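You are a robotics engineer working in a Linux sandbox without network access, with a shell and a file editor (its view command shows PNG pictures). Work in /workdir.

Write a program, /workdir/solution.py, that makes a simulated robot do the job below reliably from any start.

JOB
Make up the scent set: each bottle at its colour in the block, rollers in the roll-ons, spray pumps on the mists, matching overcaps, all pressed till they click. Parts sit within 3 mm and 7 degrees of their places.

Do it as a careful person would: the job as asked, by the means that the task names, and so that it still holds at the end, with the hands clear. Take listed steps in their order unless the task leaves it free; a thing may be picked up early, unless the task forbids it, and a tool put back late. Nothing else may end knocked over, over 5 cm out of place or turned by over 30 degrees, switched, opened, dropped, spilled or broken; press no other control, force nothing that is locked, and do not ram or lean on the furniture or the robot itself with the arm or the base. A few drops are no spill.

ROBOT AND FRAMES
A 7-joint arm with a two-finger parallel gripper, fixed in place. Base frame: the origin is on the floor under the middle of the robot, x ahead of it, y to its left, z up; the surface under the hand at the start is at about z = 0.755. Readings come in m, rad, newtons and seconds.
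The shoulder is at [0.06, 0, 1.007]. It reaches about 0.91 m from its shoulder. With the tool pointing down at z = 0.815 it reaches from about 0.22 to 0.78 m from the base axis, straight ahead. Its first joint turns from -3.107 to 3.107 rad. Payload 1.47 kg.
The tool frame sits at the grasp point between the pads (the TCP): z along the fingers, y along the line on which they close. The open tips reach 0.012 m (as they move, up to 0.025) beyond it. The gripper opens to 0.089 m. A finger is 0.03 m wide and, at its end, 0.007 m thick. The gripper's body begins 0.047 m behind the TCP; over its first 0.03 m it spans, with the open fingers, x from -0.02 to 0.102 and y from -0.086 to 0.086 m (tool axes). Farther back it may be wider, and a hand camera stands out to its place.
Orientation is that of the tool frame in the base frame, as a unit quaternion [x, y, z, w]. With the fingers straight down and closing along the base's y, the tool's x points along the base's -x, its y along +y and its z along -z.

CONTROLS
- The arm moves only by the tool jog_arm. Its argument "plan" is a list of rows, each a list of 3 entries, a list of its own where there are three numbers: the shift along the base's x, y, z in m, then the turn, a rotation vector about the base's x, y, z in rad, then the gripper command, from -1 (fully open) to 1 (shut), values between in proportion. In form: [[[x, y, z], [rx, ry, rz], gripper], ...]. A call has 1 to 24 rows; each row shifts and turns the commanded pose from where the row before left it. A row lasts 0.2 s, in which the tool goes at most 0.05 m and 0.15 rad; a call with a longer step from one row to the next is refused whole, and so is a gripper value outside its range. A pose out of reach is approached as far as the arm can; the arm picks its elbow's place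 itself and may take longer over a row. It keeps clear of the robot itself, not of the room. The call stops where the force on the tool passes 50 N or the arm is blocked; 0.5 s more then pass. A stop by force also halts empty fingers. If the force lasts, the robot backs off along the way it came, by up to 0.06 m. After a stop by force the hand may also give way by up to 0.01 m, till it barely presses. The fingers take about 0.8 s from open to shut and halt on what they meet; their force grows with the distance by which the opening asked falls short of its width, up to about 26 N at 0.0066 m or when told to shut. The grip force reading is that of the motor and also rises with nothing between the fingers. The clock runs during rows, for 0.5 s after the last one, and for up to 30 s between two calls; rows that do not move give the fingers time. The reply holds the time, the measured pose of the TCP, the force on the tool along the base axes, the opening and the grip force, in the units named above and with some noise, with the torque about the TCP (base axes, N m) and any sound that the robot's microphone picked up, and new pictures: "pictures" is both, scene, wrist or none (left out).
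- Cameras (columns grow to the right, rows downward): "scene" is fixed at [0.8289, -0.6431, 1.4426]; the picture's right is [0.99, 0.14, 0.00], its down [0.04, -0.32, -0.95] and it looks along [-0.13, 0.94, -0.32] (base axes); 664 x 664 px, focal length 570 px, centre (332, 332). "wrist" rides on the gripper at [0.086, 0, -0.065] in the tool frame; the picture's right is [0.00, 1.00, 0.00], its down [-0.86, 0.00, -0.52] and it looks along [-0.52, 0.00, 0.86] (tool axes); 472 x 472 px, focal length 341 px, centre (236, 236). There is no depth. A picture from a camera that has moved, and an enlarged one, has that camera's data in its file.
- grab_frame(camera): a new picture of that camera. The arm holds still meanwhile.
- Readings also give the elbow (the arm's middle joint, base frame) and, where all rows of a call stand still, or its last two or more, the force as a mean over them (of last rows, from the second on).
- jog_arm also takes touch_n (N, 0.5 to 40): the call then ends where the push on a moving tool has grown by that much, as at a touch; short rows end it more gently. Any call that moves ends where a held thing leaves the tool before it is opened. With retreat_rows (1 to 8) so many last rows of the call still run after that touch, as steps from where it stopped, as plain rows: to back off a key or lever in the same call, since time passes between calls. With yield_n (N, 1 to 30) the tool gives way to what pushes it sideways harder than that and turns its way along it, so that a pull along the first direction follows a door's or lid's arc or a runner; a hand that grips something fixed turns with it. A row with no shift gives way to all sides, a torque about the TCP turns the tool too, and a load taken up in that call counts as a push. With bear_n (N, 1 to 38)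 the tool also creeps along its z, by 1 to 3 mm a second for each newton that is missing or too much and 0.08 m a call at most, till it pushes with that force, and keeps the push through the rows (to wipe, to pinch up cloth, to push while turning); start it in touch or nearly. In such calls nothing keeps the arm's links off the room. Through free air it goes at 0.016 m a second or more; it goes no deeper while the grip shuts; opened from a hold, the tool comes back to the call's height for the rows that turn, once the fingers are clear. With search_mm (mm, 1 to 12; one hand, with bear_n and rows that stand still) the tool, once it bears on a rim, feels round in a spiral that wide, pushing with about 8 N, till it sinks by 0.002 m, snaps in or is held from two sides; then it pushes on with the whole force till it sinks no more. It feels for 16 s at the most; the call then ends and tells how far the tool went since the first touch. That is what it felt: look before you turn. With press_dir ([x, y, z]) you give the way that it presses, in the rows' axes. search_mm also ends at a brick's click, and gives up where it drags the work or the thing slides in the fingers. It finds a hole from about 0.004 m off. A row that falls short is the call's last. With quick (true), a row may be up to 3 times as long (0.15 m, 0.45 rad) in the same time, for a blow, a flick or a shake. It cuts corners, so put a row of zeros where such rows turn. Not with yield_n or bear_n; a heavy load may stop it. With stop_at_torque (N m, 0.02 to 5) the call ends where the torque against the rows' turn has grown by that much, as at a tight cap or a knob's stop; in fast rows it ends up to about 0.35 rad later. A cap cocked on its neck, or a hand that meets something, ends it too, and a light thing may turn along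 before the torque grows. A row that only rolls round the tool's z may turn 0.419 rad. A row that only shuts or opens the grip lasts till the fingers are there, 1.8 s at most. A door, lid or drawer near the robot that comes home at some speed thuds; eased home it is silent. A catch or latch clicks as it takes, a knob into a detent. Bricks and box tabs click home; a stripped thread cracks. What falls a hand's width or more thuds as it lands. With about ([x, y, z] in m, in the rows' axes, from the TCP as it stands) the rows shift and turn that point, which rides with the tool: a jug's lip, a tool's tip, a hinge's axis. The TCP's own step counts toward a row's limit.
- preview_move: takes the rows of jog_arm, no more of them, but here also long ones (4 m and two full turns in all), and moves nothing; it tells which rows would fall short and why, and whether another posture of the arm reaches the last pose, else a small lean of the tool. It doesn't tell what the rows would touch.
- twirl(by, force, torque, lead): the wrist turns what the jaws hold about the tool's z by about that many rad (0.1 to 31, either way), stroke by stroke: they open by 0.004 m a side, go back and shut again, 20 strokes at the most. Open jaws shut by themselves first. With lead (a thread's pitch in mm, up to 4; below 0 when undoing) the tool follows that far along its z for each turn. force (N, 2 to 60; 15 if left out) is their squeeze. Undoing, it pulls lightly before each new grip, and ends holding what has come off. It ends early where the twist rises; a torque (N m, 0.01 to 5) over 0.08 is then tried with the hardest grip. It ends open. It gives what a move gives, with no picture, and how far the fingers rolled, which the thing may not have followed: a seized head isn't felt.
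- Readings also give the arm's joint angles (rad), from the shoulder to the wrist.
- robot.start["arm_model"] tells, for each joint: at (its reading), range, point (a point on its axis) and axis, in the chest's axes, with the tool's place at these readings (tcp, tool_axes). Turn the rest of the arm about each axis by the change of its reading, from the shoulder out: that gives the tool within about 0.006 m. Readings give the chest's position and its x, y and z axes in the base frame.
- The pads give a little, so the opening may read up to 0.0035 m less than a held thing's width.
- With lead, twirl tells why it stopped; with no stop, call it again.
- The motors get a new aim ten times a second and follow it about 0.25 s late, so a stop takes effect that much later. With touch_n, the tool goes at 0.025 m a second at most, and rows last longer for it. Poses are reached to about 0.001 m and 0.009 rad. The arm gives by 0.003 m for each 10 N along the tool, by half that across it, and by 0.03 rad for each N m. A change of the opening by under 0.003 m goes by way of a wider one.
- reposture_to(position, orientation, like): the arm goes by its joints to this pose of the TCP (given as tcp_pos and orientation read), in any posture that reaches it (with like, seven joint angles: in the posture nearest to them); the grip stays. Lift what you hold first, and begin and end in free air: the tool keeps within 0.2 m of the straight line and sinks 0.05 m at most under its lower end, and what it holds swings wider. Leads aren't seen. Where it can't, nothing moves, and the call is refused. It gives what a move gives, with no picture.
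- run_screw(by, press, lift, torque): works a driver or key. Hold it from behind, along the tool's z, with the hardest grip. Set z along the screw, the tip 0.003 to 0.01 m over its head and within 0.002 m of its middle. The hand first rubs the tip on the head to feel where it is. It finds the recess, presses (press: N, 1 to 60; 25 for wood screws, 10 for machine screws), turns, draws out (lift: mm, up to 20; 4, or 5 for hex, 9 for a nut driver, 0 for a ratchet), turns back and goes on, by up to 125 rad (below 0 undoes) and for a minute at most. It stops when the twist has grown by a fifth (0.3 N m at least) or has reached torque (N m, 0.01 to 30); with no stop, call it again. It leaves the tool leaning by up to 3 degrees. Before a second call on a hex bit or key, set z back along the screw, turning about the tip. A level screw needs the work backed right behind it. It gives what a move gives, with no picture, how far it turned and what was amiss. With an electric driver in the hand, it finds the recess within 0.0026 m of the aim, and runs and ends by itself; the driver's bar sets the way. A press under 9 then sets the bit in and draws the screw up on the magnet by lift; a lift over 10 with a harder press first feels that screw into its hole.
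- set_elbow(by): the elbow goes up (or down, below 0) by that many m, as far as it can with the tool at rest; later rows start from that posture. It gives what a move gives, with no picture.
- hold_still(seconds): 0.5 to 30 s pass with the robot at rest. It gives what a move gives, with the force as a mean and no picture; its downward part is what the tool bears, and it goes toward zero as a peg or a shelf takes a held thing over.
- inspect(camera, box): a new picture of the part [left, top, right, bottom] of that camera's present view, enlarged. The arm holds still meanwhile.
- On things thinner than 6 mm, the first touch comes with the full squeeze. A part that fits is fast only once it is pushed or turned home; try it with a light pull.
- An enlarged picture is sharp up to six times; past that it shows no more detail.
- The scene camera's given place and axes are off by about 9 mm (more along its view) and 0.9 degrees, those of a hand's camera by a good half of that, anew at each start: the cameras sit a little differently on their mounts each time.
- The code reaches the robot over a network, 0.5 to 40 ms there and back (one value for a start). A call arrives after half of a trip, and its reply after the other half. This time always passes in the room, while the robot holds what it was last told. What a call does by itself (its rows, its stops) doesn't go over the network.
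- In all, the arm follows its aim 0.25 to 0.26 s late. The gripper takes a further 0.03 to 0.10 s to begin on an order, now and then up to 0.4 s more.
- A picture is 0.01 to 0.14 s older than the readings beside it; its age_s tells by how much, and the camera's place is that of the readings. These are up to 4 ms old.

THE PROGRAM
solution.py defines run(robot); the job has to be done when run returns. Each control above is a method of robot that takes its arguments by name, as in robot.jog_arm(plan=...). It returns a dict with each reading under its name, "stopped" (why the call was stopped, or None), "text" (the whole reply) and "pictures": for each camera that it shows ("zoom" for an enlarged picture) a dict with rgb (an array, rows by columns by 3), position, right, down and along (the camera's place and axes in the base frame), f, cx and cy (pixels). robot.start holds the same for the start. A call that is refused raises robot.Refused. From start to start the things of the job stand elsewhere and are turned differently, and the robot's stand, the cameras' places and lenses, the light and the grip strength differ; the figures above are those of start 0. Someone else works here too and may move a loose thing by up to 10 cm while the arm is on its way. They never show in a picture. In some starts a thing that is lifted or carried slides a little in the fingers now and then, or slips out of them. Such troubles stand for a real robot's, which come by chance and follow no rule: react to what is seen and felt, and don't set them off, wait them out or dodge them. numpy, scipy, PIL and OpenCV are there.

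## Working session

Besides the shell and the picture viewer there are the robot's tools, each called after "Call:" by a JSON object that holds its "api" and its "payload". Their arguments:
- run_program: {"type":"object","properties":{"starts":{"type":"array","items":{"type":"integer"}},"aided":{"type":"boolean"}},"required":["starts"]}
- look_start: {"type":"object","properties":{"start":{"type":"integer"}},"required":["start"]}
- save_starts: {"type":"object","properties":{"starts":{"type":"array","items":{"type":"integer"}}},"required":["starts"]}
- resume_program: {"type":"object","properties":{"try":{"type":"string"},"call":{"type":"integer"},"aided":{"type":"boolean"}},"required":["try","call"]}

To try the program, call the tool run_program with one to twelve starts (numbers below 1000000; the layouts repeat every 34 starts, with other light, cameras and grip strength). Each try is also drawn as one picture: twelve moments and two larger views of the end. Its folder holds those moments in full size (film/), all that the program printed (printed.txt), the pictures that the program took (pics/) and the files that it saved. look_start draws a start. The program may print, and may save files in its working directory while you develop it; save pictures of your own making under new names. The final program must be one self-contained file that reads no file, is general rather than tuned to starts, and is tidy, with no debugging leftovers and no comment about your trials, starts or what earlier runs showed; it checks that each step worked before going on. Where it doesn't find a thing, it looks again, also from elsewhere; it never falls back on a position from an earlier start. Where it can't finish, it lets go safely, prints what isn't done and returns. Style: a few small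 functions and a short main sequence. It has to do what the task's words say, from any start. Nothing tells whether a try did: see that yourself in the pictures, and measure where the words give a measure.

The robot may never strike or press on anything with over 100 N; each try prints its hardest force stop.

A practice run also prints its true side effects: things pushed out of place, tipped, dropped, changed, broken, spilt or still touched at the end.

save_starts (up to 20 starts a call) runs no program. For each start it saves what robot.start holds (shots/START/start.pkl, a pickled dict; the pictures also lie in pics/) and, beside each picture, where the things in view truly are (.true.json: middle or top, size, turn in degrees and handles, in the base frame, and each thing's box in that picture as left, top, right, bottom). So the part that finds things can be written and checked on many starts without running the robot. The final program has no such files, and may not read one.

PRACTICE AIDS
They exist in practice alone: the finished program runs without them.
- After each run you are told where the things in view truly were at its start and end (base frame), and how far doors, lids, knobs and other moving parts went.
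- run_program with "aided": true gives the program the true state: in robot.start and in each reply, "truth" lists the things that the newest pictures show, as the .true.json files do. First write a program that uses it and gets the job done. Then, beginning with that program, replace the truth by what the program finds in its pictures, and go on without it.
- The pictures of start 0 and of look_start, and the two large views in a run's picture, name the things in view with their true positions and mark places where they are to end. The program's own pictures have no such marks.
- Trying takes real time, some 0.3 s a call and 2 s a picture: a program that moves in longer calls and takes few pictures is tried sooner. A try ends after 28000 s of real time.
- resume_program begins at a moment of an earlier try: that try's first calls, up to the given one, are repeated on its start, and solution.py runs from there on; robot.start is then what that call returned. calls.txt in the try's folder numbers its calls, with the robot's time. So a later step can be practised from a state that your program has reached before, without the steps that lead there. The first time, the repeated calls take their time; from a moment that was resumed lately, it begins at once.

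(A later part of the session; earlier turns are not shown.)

View /tmp/pre.png

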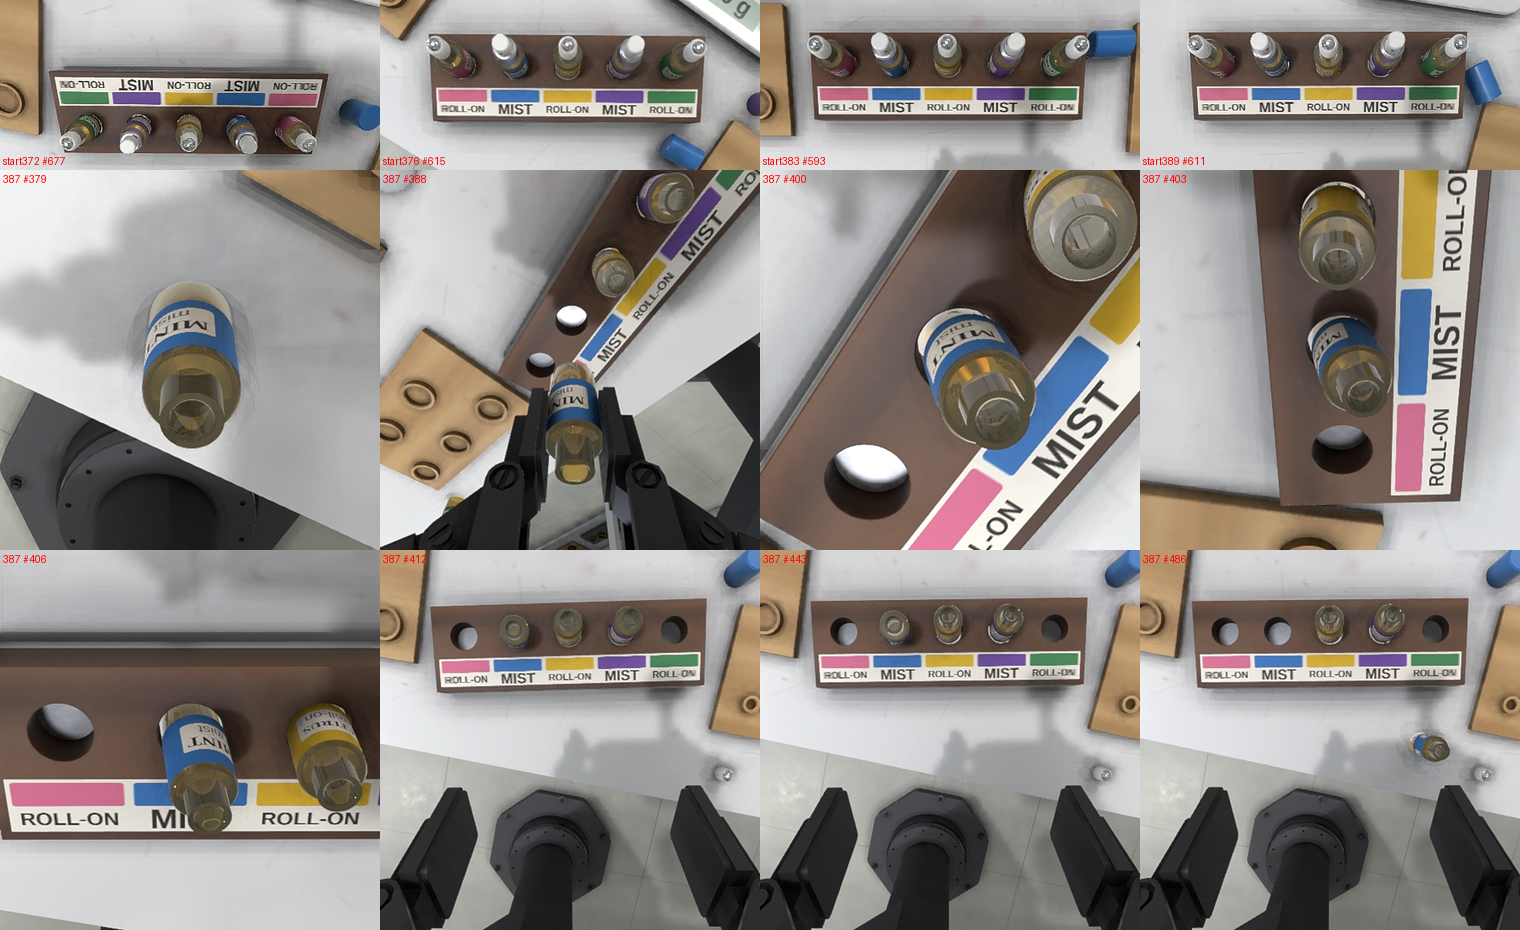

